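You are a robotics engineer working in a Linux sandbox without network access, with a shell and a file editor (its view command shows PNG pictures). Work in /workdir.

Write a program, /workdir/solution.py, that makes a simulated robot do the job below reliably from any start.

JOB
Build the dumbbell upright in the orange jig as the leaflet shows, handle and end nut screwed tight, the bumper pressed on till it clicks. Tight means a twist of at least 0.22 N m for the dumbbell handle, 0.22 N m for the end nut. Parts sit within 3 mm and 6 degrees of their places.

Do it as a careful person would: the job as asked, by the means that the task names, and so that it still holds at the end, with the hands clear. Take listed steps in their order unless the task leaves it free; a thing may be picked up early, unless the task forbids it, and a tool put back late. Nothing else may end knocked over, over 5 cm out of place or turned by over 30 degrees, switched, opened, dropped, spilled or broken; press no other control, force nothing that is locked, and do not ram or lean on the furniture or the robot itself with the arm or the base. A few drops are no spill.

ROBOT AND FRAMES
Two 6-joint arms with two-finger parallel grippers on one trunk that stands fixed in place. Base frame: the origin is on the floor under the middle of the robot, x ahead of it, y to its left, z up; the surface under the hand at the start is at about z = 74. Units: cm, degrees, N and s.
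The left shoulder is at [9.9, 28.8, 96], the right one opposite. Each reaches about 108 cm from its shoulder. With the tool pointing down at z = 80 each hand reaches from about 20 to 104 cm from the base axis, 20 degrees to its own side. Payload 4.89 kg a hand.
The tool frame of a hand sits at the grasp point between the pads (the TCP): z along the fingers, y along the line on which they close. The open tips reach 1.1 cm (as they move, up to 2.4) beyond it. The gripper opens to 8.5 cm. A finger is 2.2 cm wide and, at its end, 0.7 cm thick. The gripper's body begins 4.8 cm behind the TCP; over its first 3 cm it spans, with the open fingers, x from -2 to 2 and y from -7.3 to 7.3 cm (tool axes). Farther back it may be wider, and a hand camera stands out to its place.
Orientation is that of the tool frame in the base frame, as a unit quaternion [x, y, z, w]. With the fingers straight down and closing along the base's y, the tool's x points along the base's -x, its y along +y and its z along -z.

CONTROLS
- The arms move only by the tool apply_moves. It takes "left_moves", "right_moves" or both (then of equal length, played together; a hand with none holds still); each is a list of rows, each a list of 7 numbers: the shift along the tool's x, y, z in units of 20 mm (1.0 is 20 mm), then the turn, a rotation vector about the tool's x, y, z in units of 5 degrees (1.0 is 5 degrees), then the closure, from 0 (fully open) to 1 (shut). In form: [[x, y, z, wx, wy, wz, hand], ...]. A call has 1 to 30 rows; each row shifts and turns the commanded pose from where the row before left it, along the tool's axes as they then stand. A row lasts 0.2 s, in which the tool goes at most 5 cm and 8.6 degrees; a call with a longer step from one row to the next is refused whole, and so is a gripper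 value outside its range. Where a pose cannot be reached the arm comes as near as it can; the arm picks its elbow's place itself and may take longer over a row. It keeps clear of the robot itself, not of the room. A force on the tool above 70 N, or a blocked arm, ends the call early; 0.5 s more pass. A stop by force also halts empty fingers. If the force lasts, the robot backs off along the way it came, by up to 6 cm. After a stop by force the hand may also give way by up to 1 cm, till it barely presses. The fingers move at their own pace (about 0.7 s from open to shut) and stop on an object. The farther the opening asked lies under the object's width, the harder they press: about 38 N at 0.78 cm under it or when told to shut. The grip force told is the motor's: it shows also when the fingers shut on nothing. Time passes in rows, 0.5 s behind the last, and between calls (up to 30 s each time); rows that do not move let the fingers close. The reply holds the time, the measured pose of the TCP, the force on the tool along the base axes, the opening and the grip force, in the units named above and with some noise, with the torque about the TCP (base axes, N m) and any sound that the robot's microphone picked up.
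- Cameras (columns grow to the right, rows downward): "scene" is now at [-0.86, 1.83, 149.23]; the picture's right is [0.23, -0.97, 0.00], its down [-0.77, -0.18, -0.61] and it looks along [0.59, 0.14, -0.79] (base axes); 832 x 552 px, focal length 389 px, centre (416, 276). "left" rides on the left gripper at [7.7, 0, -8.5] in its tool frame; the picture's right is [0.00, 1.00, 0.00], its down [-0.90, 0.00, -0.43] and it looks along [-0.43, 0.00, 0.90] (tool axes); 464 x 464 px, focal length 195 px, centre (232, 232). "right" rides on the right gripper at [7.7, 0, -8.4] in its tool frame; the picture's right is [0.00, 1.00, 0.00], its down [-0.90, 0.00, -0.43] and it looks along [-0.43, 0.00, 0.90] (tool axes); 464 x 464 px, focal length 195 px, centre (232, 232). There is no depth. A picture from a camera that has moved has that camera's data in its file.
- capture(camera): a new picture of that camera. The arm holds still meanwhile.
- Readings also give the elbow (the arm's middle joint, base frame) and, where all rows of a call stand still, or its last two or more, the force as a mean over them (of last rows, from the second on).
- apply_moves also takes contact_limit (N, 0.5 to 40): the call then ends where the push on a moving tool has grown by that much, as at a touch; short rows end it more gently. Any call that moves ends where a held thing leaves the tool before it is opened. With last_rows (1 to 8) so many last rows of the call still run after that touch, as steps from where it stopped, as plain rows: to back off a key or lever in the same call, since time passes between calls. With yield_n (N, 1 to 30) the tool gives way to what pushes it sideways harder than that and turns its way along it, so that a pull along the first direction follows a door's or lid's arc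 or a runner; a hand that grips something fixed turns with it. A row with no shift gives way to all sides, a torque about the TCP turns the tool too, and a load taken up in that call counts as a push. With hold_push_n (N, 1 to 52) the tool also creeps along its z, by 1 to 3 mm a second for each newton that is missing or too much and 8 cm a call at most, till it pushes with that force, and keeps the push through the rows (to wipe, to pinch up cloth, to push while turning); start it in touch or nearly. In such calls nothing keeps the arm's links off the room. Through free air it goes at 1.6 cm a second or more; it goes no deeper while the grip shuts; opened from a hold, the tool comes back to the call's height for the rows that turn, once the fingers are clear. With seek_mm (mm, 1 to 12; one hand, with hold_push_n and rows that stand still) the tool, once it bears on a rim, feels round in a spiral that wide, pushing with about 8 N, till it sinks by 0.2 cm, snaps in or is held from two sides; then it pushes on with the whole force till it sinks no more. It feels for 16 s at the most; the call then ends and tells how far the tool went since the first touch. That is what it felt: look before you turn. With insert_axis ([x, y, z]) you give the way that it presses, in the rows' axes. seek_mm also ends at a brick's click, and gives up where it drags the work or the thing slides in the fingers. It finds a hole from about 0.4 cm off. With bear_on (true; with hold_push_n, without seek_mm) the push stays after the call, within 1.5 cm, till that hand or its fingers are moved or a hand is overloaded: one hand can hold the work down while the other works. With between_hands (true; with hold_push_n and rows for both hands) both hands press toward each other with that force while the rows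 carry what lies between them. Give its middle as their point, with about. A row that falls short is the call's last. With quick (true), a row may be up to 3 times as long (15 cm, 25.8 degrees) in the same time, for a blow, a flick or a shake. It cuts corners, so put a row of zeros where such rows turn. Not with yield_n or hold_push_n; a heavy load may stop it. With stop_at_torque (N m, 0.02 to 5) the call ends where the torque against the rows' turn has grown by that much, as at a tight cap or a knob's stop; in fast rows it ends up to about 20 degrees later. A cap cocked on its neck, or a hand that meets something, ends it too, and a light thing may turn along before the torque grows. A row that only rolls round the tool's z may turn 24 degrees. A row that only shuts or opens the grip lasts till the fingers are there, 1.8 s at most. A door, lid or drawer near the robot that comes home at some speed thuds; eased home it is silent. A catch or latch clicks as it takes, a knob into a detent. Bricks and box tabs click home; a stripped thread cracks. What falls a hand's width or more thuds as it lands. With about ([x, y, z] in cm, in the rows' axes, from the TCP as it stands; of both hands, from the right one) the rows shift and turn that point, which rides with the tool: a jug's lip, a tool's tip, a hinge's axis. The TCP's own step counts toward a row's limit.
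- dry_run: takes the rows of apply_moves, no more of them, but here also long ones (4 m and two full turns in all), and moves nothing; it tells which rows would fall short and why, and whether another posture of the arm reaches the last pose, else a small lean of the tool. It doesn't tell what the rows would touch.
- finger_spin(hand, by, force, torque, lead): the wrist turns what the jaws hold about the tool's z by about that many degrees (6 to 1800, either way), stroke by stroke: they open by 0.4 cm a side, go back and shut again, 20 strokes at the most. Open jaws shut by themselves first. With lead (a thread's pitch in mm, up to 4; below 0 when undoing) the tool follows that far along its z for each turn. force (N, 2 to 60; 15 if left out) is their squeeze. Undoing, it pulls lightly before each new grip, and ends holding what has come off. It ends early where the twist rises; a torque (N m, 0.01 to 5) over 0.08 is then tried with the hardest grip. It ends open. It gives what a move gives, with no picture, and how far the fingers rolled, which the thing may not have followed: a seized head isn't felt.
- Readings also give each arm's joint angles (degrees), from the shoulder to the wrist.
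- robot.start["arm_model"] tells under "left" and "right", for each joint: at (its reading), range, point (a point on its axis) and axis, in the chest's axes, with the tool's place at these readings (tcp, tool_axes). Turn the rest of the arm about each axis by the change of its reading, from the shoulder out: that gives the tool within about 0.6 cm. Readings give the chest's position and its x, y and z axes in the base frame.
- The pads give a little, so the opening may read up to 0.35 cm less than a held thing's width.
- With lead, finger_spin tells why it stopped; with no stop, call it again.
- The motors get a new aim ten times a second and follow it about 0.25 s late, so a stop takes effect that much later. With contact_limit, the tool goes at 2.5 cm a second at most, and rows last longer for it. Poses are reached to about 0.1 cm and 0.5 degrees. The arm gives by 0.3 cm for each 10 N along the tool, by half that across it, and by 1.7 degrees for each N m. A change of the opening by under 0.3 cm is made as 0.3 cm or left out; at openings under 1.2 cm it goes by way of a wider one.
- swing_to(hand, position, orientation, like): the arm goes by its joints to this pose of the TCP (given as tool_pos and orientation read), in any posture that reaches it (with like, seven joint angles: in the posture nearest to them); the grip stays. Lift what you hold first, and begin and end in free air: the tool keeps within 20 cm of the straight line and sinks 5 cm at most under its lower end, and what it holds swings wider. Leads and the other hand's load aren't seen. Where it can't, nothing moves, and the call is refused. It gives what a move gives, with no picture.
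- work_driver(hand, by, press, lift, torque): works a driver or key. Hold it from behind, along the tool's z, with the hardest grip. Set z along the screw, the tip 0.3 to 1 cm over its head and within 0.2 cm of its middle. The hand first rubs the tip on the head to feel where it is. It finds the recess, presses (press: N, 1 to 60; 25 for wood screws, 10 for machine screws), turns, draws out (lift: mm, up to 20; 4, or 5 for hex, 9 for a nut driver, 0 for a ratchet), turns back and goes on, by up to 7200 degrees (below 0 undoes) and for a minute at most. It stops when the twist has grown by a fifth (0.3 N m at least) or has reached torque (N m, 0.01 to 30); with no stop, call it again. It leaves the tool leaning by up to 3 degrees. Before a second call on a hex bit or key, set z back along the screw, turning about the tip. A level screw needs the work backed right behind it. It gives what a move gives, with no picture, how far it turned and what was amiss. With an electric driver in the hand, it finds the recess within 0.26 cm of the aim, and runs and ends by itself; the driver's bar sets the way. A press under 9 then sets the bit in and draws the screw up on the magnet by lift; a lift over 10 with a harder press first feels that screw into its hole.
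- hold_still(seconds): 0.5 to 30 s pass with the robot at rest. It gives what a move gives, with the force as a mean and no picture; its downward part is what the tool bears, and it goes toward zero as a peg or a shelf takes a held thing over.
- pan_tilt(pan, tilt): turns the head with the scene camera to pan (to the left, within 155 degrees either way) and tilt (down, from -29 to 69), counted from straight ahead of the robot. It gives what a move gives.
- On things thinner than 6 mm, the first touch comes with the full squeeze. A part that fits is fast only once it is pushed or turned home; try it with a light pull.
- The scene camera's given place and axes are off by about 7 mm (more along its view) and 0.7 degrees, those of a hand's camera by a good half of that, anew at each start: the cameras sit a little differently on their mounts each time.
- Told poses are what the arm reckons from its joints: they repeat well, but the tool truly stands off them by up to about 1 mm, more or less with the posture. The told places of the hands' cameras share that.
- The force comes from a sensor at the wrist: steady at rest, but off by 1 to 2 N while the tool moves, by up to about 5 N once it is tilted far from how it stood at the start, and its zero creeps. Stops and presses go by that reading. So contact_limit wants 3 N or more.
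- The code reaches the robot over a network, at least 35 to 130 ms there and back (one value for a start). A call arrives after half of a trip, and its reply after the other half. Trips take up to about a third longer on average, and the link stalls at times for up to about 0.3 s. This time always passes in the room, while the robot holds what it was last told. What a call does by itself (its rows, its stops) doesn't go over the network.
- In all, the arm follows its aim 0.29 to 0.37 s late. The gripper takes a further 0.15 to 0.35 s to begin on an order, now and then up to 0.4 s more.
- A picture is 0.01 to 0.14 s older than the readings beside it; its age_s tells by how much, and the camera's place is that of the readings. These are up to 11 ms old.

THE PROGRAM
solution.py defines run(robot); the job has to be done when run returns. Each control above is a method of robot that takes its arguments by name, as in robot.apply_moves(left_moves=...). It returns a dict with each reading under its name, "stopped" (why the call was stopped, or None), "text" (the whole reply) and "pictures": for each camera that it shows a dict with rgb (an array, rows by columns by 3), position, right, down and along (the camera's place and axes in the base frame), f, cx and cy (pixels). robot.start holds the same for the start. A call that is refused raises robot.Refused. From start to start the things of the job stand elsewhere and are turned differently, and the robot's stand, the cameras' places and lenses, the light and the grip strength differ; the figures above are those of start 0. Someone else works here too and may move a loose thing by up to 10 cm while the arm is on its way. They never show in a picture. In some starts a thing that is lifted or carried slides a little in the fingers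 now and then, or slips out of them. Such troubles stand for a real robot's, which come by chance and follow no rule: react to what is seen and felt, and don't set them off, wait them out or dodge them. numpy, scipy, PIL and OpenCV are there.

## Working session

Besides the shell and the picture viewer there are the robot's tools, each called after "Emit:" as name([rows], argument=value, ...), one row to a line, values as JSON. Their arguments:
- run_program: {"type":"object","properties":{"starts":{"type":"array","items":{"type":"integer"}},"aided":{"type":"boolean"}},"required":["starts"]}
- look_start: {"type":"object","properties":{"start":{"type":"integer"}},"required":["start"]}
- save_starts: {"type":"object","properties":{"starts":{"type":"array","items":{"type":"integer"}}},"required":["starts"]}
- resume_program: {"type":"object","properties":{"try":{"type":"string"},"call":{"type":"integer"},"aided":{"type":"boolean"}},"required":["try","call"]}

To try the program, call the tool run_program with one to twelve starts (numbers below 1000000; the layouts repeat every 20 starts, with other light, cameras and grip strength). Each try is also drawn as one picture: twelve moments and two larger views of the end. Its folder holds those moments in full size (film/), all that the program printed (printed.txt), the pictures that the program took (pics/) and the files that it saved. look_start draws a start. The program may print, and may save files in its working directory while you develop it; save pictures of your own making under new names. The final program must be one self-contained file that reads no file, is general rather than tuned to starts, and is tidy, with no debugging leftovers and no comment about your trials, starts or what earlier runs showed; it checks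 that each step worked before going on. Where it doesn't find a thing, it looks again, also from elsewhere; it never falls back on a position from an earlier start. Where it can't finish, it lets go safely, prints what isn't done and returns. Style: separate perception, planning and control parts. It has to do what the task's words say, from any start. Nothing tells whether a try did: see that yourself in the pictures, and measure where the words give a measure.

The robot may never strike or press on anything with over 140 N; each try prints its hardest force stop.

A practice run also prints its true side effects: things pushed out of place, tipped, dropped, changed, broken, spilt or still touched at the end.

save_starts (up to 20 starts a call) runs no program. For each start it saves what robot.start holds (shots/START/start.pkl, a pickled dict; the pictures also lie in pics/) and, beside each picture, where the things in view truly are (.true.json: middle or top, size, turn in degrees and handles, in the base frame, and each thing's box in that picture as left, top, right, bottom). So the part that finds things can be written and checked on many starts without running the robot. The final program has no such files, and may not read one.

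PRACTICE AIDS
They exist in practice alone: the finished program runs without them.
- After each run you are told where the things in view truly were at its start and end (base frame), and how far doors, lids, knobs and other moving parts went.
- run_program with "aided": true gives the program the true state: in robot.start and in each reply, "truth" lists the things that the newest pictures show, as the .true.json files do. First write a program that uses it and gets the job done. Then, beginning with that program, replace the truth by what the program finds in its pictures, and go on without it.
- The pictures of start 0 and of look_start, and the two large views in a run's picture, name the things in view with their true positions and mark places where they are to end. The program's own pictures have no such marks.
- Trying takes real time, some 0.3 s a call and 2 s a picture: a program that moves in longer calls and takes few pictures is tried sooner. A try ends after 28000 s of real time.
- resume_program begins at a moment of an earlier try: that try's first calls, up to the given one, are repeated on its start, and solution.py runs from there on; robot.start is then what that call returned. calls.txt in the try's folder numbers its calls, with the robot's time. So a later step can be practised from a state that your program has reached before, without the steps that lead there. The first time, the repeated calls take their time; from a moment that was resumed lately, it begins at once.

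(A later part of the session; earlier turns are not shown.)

View /workdir/pics/m1.png

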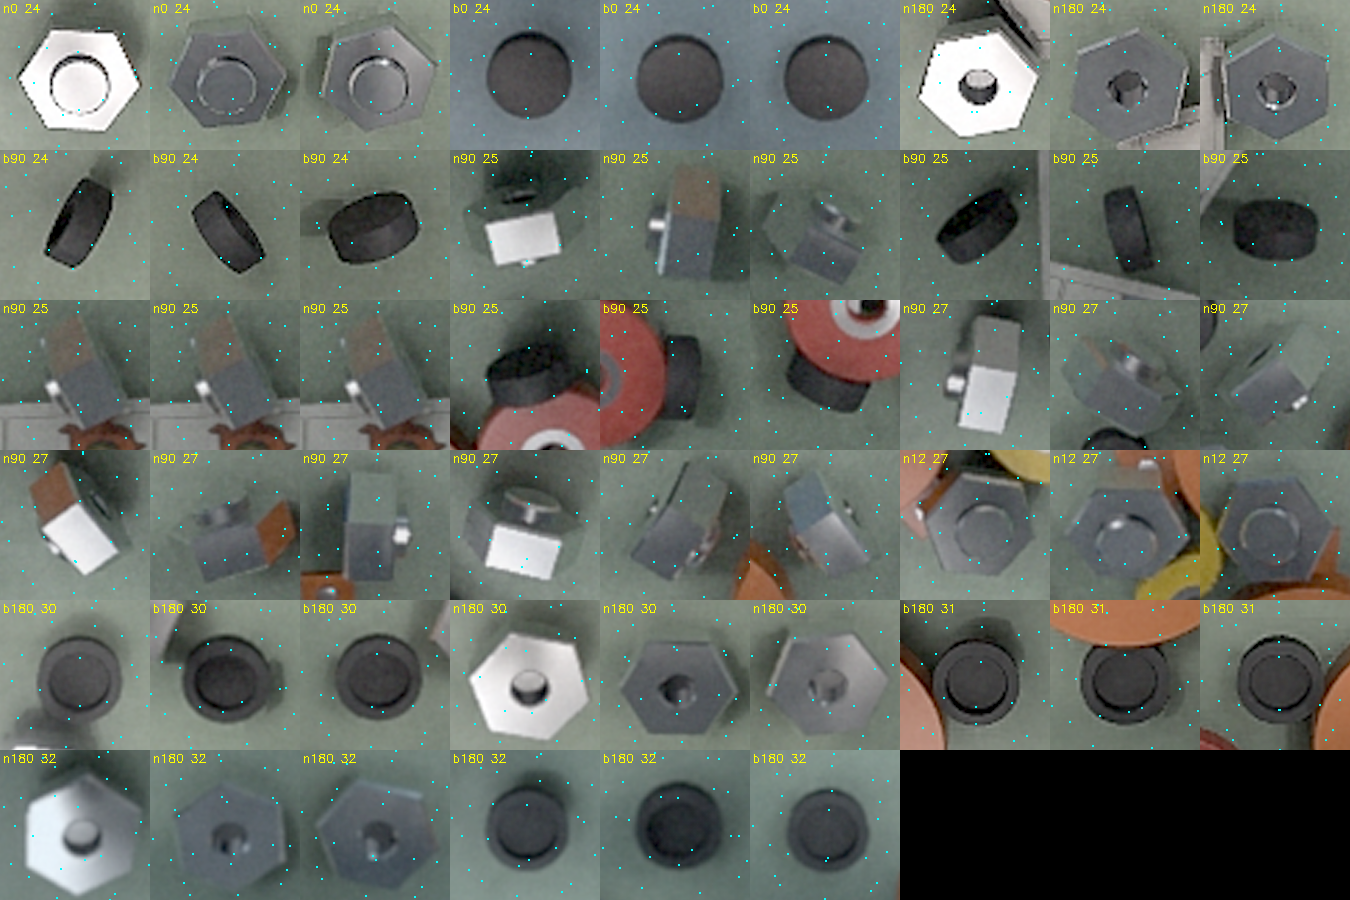

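```bash
cd /workdir && wc -l src/*.py dev/*.py && cat build.py && cat src/00_model.py src/10_perception.py
```

```text
   174 src/00_model.py
   281 src/10_perception.py
   213 src/11_measuring.py
   224 src/20_planning.py
   179 src/21_choices.py
   150 src/30_control.py
   455 src/40_job.py
    60 dev/base.py
    19 dev/bias.py
    56 dev/collect.py
    12 dev/data.py
    56 dev/debug.py
     4 dev/ed.py
    47 dev/exp_drop.py
    15 dev/falls.py
    43 dev/fit.py
    43 dev/geo.py
    14 dev/mont.py
     5 dev/t1.py
    19 dev/t2.py
    12 dev/t3.py
    11 dev/t4.py
    16 dev/t5.py
    16 dev/t6.py
    23 dev/t7.py
    16 dev/t8.py
    16 dev/t9.py
    20 dev/t_cal.py
    35 dev/t_scene.py
    39 dev/v.py
  2273 total
import sys,glob,base64,re
extra=''; files=sorted(glob.glob('src/*.py'))
for a in sys.argv[1:]:
    if a.endswith('.pkl'): extra+=f"\nRESUME={base64.b64encode(open(a,'rb').read())!r}\nRESUME_CALL={int(re.findall(r's([0-9]+).pkl',a)[0])}\n"
    else: files.append(a)
text=''.join(open(p).read() for p in files)
if len(sys.argv)==1: text=re.sub(r'\n *def log\(self.*\n.*pass\n','',re.sub(r' *self\.log\(.*\n','',text))
open('solution.py','w').write(text.rstrip()+'\n'+extra)
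"""Builds the dumbbell of the leaflet upright in the orange jig.

Parts of this file: the model of the job, perception, planning, control, and the job itself.
Lengths are in cm, angles in degrees, all in the robot's base frame.  A pose of a hand is
(x, y, z, yaw, pitch): fingers down, pitched about their closing line, then turned about the vertical.
"""
import itertools
from collections import namedtuple
from dataclasses import dataclass

import cv2
import numpy as np
from scipy.ndimage import gaussian_filter1d
from scipy.optimize import least_squares
from scipy.spatial.transform import Rotation

# ======================================================================================
# Model of the job
# ======================================================================================

TABLE = 74.0
FULL_OPENING = 8.5

# radius and height of the main body, and the width at which it is gripped
Shape = namedtuple('Shape', 'radius height width')
SHAPES = {
    'head': Shape(2.3, 1.7, 1.16),
    'green': Shape(2.35, 1.0, 4.7),
    'yellow': Shape(2.55, 1.12, 5.1),
    'blue': Shape(2.75, 1.23, 5.5),
    'red': Shape(2.95, 1.37, 5.9),
    'handle': Shape(1.95, 17.45, 2.8),
    'nut': Shape(2.3, 1.7, 4.0),
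    'bumper': Shape(1.65, 1.2, 3.3),
}
DISCS = ('green', 'yellow', 'blue', 'red')
LEAFLET_ORDER = ('head',) + DISCS + ('handle',) + DISCS[::-1] + ('nut', 'bumper')
HANDLE_STEP, NUT_STEP = LEAFLET_ORDER.index('handle'), LEAFLET_ORDER.index('nut')

JIG_RADIUS, JIG_HEIGHT, JIG_FLOOR, JIG_TAB = 4.56, 1.93, 0.63, 5.4
POCKET_FLATS, HEX_FLATS, HEX_FACE_FLATS = 4.19, 4.0, 3.82
STUD_RADIUS, TIP_RADIUS, HEAD_LENGTH = 0.58, 0.49, 7.6
NUT_LENGTH, BOSS_RADIUS, HUB_RADIUS = 2.4, 1.05, 1.25
# the handle from its socket up: where each section begins and ends, and its radius
SOCKET, GRIP, NECK = (0.0, 1.9, 1.95), (2.75, 8.45, 1.42), (8.45, 10.6, 1.3)
COLLAR, TOP_STUD = (10.6, 11.65, 1.9), (11.65, 17.45, STUD_RADIUS)
HANDLE_BALANCE = 6.45
LEAFLET_WIDTH, LEAFLET_HEIGHT, LEAFLET_LEAN, LEAFLET_DEPTH = 42.0, 26.4, 15.0, 19.3


class Trouble(Exception):
    """A step did not go as it should."""


@dataclass(eq=False)
class Part:
    """A loose part.  `at` is its axis; for a lying handle its balance point, with `yaw` toward the stud."""
    kind: str
    at: np.ndarray
    yaw: float = 0.0
    lying: bool = False
    score: float = 0.0


def unit(angle):
    """The level unit vector(s) at this angle."""
    a = np.radians(angle)
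    return np.stack([np.cos(a), np.sin(a)], -1)


def bearing(vector):
    return np.degrees(np.arctan2(vector[..., 1], vector[..., 0]))


def wrap(angle, period=360.0):
    return (angle + period / 2) % period - period / 2


def length(vectors):
    return np.linalg.norm(vectors, axis=-1)


def lifted(xy, z):
    """Level points with a height added."""
    xy = np.asarray(xy, float)
    return np.concatenate([xy, np.broadcast_to(z, xy.shape[:-1])[..., None]], -1)


def tip_reach(opening):
    """How far the finger tips stand beyond the TCP at this opening."""
    return 1.07 + 5.715 * (np.sqrt(1 - (opening / 11.43 - 0.093) ** 2) - 0.759)


def grip_width(part):
    return 2 * STUD_RADIUS if part.kind == 'handle' and not part.lying else SHAPES[part.kind].width


def leaflet_corners(leaflet):
    """Foot line, top edge and back foot of a leaflet given as (x, y, angle) of its foot line's middle."""
    back, along = unit(leaflet[2]), unit(leaflet[2] + 90) * LEAFLET_WIDTH / 2
    profile = ((0, 0), (LEAFLET_LEAN, LEAFLET_HEIGHT), (LEAFLET_DEPTH, 0))
    return np.array([[*(leaflet[:2] + depth * back + side * along), TABLE + height]
                     for depth, height in profile for side in (1, -1)])


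def outline(part):
    """A loose part as upright cylinders (x, y, radius, top)."""
    shape = SHAPES[part.kind]
    if part.kind == 'handle' and part.lying:
        sections = [(s, r) for a, b, r in (SOCKET, GRIP, NECK, COLLAR, TOP_STUD)
                    for s in np.linspace(a + 0.5, b - 0.5, 1 + int((b - a) / 1.2))]
        return [(*(part.at + (s - HANDLE_BALANCE) * unit(part.yaw)), r, TABLE + SOCKET[2] + r) for s, r in sections]
    if part.kind == 'handle':
        return [(*part.at, shape.radius, TABLE + COLLAR[1]), (*part.at, STUD_RADIUS, TABLE + shape.height)]
    body = [(*part.at, shape.radius, TABLE + shape.height)]
    if part.kind == 'head':
        body.append((*part.at, STUD_RADIUS, TABLE + HEAD_LENGTH))
    if part.kind == 'nut':
        body.append((*part.at, BOSS_RADIUS, TABLE + NUT_LENGTH))
    return body


def seat_height(step):
    """Where the underside of the leaflet's part number `step` belongs."""
    rise = {'handle': COLLAR[1]}
    return TABLE + JIG_FLOOR + sum(rise.get(kind, SHAPES[kind].height) for kind in LEAFLET_ORDER[:step])


def stud_tip(step):
    """The height of the tip over which part number `step` goes."""
    if step <= HANDLE_STEP:
        return seat_height(0) + HEAD_LENGTH if step else TABLE + JIG_HEIGHT
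    if step <= NUT_STEP:
        return seat_height(HANDLE_STEP) + SHAPES['handle'].height
    return seat_height(NUT_STEP) + NUT_LENGTH


class World:
    """What is known of the work place."""

    def __init__(self):
        self.table = None       # the outline of its top, counter-clockwise
        self.leaflet = None     # (x, y, angle) of the middle of its foot line
        self.jig = None
        self.jig_yaw = None     # toward one of its tabs, which is also toward a flat of its pocket
        self.parts = []         # the loose parts on the table
        self.built = 0          # how many of the leaflet's parts are in place
        self.set_on = False     # the next part is on the others, but not yet fastened
        self.nut_yaw = 0.0

    def tower(self, built=None):
        """The jig and what stands in it as upright cylinders (x, y, radius, top)."""
        built = self.built + self.set_on if built is None else built
        levels = [(JIG_RADIUS, TABLE + JIG_HEIGHT)]
        levels += [(SHAPES[kind].radius, seat_height(step + 1)) for step, kind in enumerate(LEAFLET_ORDER[:built])]
        if built:
            levels.append((STUD_RADIUS, stud_tip(built) + 0.6 * self.set_on))
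        if self.jig_yaw is None:
            tabs = [(*self.jig, JIG_TAB + 1.4, TABLE + 0.8)]
        else:
            tabs = [(*(self.jig + side * JIG_TAB * unit(self.jig_yaw)), 1.4, TABLE + 0.8) for side in (1, -1)]
        return [(*self.jig, radius, top) for radius, top in levels] + tabs

    def inside_table(self, xy):
        """How far level points lie inside the table's outline."""
        edge = np.roll(self.table, -1, 0) - self.table
        inward = np.stack([-edge[:, 1], edge[:, 0]], 1) / length(edge)[:, None]
        return ((np.asarray(xy)[..., None, :] - self.table) * inward).sum(-1).min(-1)

    def wanted(self, kind):
        """How many parts of this kind are still to be fitted."""
        return LEAFLET_ORDER[self.built + self.set_on:].count(kind)


# ======================================================================================
# Perception
# ======================================================================================

# hue (angle in the plane of red-blue and magenta-green), its tolerance, and the least saturation
COLOURS = {'green': (-94, 25, 0.2), 'yellow': (-34, 20, 0.2), 'orange': (8, 20, 0.22),
           'red': (41, 12, 0.2), 'blue': (175, 35, 0.15)}
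TABLE_GREEN = 0.13      # how much greener the table top is than grey
PLAIN_KINDS = ('head', 'nut', 'bumper')
BALL = np.array([p for p in np.mgrid[-1:2, -1:2, -1:2].reshape(3, -1).T if p.any()], float)
BALL /= length(BALL)[:, None]


def ramp(value, low, high):
    return np.clip((value - low) / (high - low), 0, 1).astype(np.float32)


def circle(radius, z, count=16):
    return lifted(radius * unit(np.arange(count) * 360 / count), z)


def placed(points, places):
    """Points of a thing's own frame at each place (x, y, yaw) on the table."""
    ahead, aside = unit(places[:, None, 2]), unit(places[:, None, 2] + 90)
    return lifted(places[:, None, :2] + points[:, :1] * ahead + points[:, 1:2] * aside, TABLE + points[:, 2])


class View:
    """A picture with its camera, and maps of how well each pixel fits each material."""

    def __init__(self, picture, mount, offset):
        self.rgb = np.asarray(picture['rgb'], np.float32)
        u, _, v = np.linalg.svd(np.array([picture['right'], picture['down'], picture['along']], float))
        self.told_axes, self.told_position = u @ v, np.array(picture['position'], float) + offset
        self.focal, self.centre = picture['f'], np.array([picture['cx'], picture['cy']]) - 0.5
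        self.seen = np.ones(self.rgb.shape[:2], np.float32)
        self.maps = {}
        self.correct(mount)

    def correct(self, mount):
        """Applies a shift and a turn of the camera in its own axes."""
        self.position = self.told_position + mount[:3] @ self.told_axes
        self.axes = Rotation.from_rotvec(mount[3:], degrees=True).as_matrix() @ self.told_axes

    def project(self, points):
        local = (points - self.position) @ self.axes.T
        return np.clip(local[..., :2] / np.maximum(local[..., 2:], 1e-3), -40, 40) * self.focal + self.centre

    def sample(self, image, points):
        pixels = self.project(points).astype(np.float32).reshape(-1, 2)
        padded = np.pad(pixels, ((0, -len(pixels) % 1024), (0, 0))).reshape(-1, 1024, 2)
        return cv2.remap(image, padded, None, cv2.INTER_LINEAR).ravel()[:len(pixels)].reshape(points.shape[:-1])

    def hide(self, points):
        """Leaves out the pixels that a convex thing with these points covers."""
        points = points[(points - self.position) @ self.axes[2] > 1.0]
        if len(points) > 2:
            cv2.fillConvexPoly(self.seen, cv2.convexHull(self.project(points).round().astype(np.int32)), 0.0)

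    def hide_spheres(self, centres, radii):
        for centre, radius in zip(centres, radii):
            if length(centre - self.position) > radius + 1:
                self.hide(centre + radius * BALL)

    def hide_cylinders(self, cylinders, margin):
        for x, y, radius, top in cylinders:
            self.hide(np.vstack([circle(radius + margin, TABLE), circle(radius + margin, top)]) + [x, y, 0])

    def hide_leaflet(self, leaflet):
        corners = leaflet_corners(leaflet)
        share = np.linspace(0, 1, 12)[:, None, None, None]
        points = (corners[:, None] * share + corners * (1 - share)).reshape(-1, 3)
        self.hide((points[:, None] + 0.8 * BALL[::3]).reshape(-1, 3))

    def read_colours(self, table_points):
        """Makes the maps, with the colours taken against those of the table at these points."""
        log = np.log(cv2.GaussianBlur(self.rgb, (0, 0), 0.7) + 8)
        magenta = (log[..., 0] + log[..., 2]) / 2 - log[..., 1]
        warmth, light = (log[..., 0] - log[..., 2]) / 2, log.mean(2)
        points = table_points[self.sample(self.seen, table_points) > 0.99]
        if len(points) < 30:
            raise Trouble('the table is not in view')
        greenest = self.sample(magenta, points)
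        points = points[np.abs(greenest - np.percentile(greenest, 30)) < 0.04]
        table_magenta, table_warmth = np.median(self.sample(magenta, points)), np.median(self.sample(warmth, points))
        magenta, warmth = magenta - table_magenta, warmth - table_warmth
        balanced = self.rgb * np.exp([0.025 - table_warmth, table_magenta + TABLE_GREEN, table_warmth - 0.025])
        chroma = (balanced @ [[0.5, 0.5], [-1, 0], [0.5, -0.5]]).astype(np.float32)
        top = ((np.abs(magenta) < 0.045) & (np.abs(warmth) < 0.14)).astype(np.float32)
        weight = cv2.blur(top * self.seen, (41, 41)) + 1e-3
        light -= (cv2.blur(top * self.seen * light, (41, 41)) + 1e-3 * np.median(self.sample(light, points))) / weight
        hue = np.degrees(np.arctan2(magenta - TABLE_GREEN, warmth + 0.025))
        saturation = np.hypot(magenta - TABLE_GREEN, warmth + 0.025)
        for name, (angle, tolerance, least) in COLOURS.items():
            self.maps[name] = (ramp(np.abs(wrap(hue - angle)), tolerance + 4, tolerance - 4)
                               * ramp(saturation, least - 0.04, least + 0.06))
        plain = ramp(magenta, 0.025, 0.095) * ramp(saturation, 0.27, 0.19)
        self.maps.update(table=top, plain=plain, light=light, magenta=magenta, chroma=chroma,
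                         dark=ramp(light, -0.4, -0.8) * ramp(saturation, 0.4, 0.3))

    def share(self, name, points):
        """The mean of a map over the last axis of the points, and the share of them that is in view."""
        seen = self.sample(self.seen, points)
        return (self.sample(self.maps[name], points) * seen).sum(-1) / (seen.sum(-1) + 0.3), seen.mean(-1)

    def match(self, probes, places):
        """How well a thing, told by probes (map, points, weight), fits at each place; 0 where it is hidden."""
        shares = [self.share(name, placed(points, places)) for name, points, _ in probes]
        score = sum(weight * mean for (_, _, weight), (mean, _) in zip(probes, shares))
        return np.where(shares[0][1] > 0.7, score, 0.0)

    def best_match(self, probes, places, spread):
        """The best of these places, refined within `spread` (x, y, yaw), and its score."""
        best = places[np.argmax(self.match(probes, places))]
        offsets = np.mgrid[-2:3, -2:3, -2:3].reshape(3, -1).T / 2
        for scale in (1.0, 0.4):
            near = best + np.unique(offsets * spread * scale, axis=0)
            score = self.match(probes, near)
            best = near[score >= score.max() - 0.01].mean(0)
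        return best, float(score.max())

    def bearings(self, xy):
        """Places that face away from the camera."""
        return np.column_stack([xy, bearing(xy - self.position[:2])])


# ---- finding things ----

def patch(along, across, z):
    return np.array([(s, a, z) for s in along for a in across], float)


def round_probes(name, radius, hole, height):
    inside = np.vstack([circle(radius - 0.35, height / 2), circle((radius + hole) / 2 - 0.1, height / 2)])
    return [(name, inside, 1.0), (name, circle(radius + 0.7, height / 2, 24), -0.7)]


def handle_probes(lying):
    grip, stud = np.linspace(3.2, 8.0, 7), np.linspace(12.6, 16.8, 6)
    steel = (0.4, 1.2, 2.1, 9.0, 9.8, 10.6, 11.2)
    probes = [('dark', patch(grip, (-0.9, 0, 0.9), 0), 0.45), ('plain', patch(steel, (-0.6, 0.6), 0), 0.35),
              ('plain', patch(stud, (0,), 0), 0.3), ('dark', patch(steel[1:-2], (-0.5, 0.5), 0), -0.2),
              ('plain', np.vstack([patch(grip, (-2.3, 2.3), 0), patch(stud, (-1.4, 1.4), 0)]), -0.5)]
    if lying:
        probes.append(('plain', patch((-1.6, -2.6), (-0.5, 0.5), 0), -0.15))
        return [(name, points + [-HANDLE_BALANCE, 0, SOCKET[2]], weight) for name, points, weight in probes]
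    return [(name, points[:, ::-1], weight) for name, points, weight in probes]


def part_probes(part):
    if part.lying:
        return handle_probes(True)
    if part.kind == 'handle':
        body, stud = np.linspace(0.5, COLLAR[1], 8), np.linspace(*TOP_STUD[:2], 6)
        inside = np.vstack([patch(body, (-1.0, 1.0), 0), patch(stud, (0,), 0)])[:, ::-1]
        inside = np.vstack([inside, circle(1.5, COLLAR[1], 12)])
        return [('plain', inside, 1.0), ('plain', patch(body, (-2.7, 2.7), 0)[:, ::-1], -0.7)]
    if part.kind in DISCS:
        return round_probes(part.kind, SHAPES[part.kind].radius, HUB_RADIUS, SHAPES[part.kind].height)
    return round_probes('plain', 1.8, 0.0, 2.0) + [('plain', circle(3.8, 1.0, 24), -0.3)]


def leaflet_probes():
    across, half = np.linspace(-19, 19, 20), LEAFLET_WIDTH / 2
    rise = np.linspace(0.02, 0.2, 5)[:, None] * [LEAFLET_LEAN, 0, LEAFLET_HEIGHT]
    paper = np.vstack([patch((0.4,), across, 0.7), rise + [0, half - 0.8, 0], rise - [0, half - 0.8, 0]])
    beside = np.vstack([rise + [0, half + 1.5, 0], rise - [0, half + 1.5, 0]])
    return [('plain', paper, 1.0), ('plain', patch((-1.0,), across, 0), -0.6), ('plain', beside, -0.3)]


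def level_grid(low, high, spacing):
    return np.mgrid[low[0]:high[0]:spacing, low[1]:high[1]:spacing].reshape(2, -1).T


def with_yaws(xy, yaws):
    return np.column_stack([np.repeat(xy, len(yaws), 0), np.tile(yaws, len(xy))])


def find_table(view):
    """The outline of the table top."""
    grid = level_grid((5, -110), (135, 110), 0.5)
    mask = (view.sample(view.maps['table'], lifted(grid, TABLE)) > 0.5).astype(np.uint8).reshape(260, -1)
    mask = cv2.morphologyEx(cv2.medianBlur(mask, 5), cv2.MORPH_OPEN, np.ones((7, 7), np.uint8))
    count, labels, stats, _ = cv2.connectedComponentsWithStats(mask)
    if count < 2:
        raise Trouble('the table is not in view')
    points = grid[labels.ravel() == 1 + np.argmax(stats[1:, cv2.CC_STAT_AREA])].astype(np.float32)
    corners = cv2.boxPoints(cv2.minAreaRect(points)).astype(float)
    return corners[np.argsort(bearing(corners - corners.mean(0)))]


def find_leaflet(view, grid):
    """The leaflet's foot line (x, y, angle), or None."""
    edge = (view.sample(view.maps['plain'], lifted(grid + [1.5, 0], TABLE)) > 0.5) \
        & (view.sample(view.maps['table'], lifted(grid - [1.5, 0], TABLE)) > 0.5)
    if not edge.any():
        return None
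    place, score = view.best_match(leaflet_probes(), with_yaws(grid[edge][::2], np.arange(-24, 25, 3)), (1, 2, 3))
    return place if score > 0.55 else None


def find_round(view, probes, grid, least, apart):
    """The places of round things, best first, with their scores."""
    name, inside, _ = probes[0]
    near = view.sample(cv2.dilate(view.maps[name] * view.seen, np.ones((3, 3))),
                       lifted(grid + [1.3, 0.9], TABLE + inside[0, 2])) > 0.3
    near |= view.sample(view.maps[name], lifted(grid - [1.3, 0.9], TABLE + inside[0, 2])) > 0.3
    near |= view.sample(view.maps[name], lifted(grid, TABLE + inside[0, 2])) > 0.3
    places, found = with_yaws(grid[near], [0.0]), []
    score = view.match(probes, places) if len(places) else np.zeros(0)
    while len(places) and score.max() > least:
        place, best = view.best_match(probes, places[[np.argmax(score)]], (0.5, 0.5, 0))
        found.append((place[:2], best))
        far = length(places[:, :2] - place[:2]) > apart
        places, score = places[far], score[far]
    return found


def find_jig(view, grid):
    found = find_round(view, round_probes('orange', JIG_RADIUS, 2.0, JIG_HEIGHT), grid, 0.4, 9.0)
    return found[0][0] if found else None


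def find_handle(view, grid):
    best = None
    for lying, z in ((True, SOCKET[2]), (False, HANDLE_BALANCE)):
        xy = grid[view.share('dark', placed(circle(0.7, z, 6), with_yaws(grid, [0.0])))[0] > 0.6]
        if len(xy):
            places = with_yaws(xy, np.arange(0, 360, 6)) if lying else view.bearings(xy)
            place, score = view.best_match(handle_probes(lying), places, (0.5, 0.5, 5 * lying))
            if score > (0.55 if best is None else best.score):
                best = Part('handle', place[:2], place[2], lying, score)
    return best


def plain_evidence(view, xy):
    """How much a grey or black blob looks like the head, the nut and the bumper."""
    place = view.bearings(xy[None])
    light = np.median(view.sample(view.maps['light'], placed(circle(0.9, 1.0), place)))
    wide = view.share('plain', placed(patch((-0.4, 0, 0.4), (-1.85, 1.85), 1.5), place))[0][0]
    steel = np.clip(light + 0.65, -0.5, 0.5) * 2 + (wide - 0.4)
    stud = np.array([(0, 0, z) for z in np.linspace(5.6, 7.4, 6)])
    ray = placed(stud, place)[0, -1] - view.position
    shown = HEAD_LENGTH * length(ray[:2]) / abs(ray[2]) > 3.2
    on, seen = view.share('plain', placed(stud, place))
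    beside = view.share('plain', placed(np.vstack([stud + [0, 1.5, 0], stud - [0, 1.5, 0]]), place))[0]
    studded = float((on[0] - beside[0] - 0.25 * (1 - beside[0])) * seen[0]) if shown else 0.0
    return {'head': steel + studded, 'nut': steel - studded, 'bumper': -steel - studded}


def name_plain_parts(view, blobs, world):
    """Gives each wanted kind to the blob that looks most like it; a part known to lie there counts too."""
    evidence = [plain_evidence(view, xy) for xy, _ in blobs]
    for known in world.parts:
        for (xy, _), marks in zip(blobs, evidence):
            if known.kind in marks and length(known.at - xy) < 2.0:
                marks[known.kind] += 0.15
    kinds = [kind for kind in PLAIN_KINDS if world.wanted(kind)]
    picks = [pick for pick in itertools.product(range(-1, len(blobs)), repeat=len(kinds))
             if all(pick.count(i) == 1 for i in pick if i >= 0)]
    best = max(picks, key=lambda pick: sum(evidence[i][kind] + 1.5 * blobs[i][1]
                                           for i, kind in zip(pick, kinds) if i >= 0))
    return [Part(kind, blobs[i][0], score=blobs[i][1]) for i, kind in zip(best, kinds) if i >= 0]


def find_parts(view, grid, world, least):
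    """The wanted parts that this view shows at the points of the grid with at least this score."""
    parts = [Part(kind, xy, score=score) for kind in DISCS for xy, score in
             find_round(view, part_probes(Part(kind, None)), grid, least, 3.5)[:world.wanted(kind)]]
    seen = view.seen.copy()
    handle = find_handle(view, grid) if world.wanted('handle') else None
    if handle and handle.score > least + 0.2:
        parts.append(handle)
    for part in parts:
        view.hide_cylinders(outline(part), 0.2)
    blobs = find_round(view, part_probes(Part('nut', None)), grid, least + 0.1, 3.0)[:5]
    parts += name_plain_parts(view, blobs, world)
    view.seen = seen
    return parts
```

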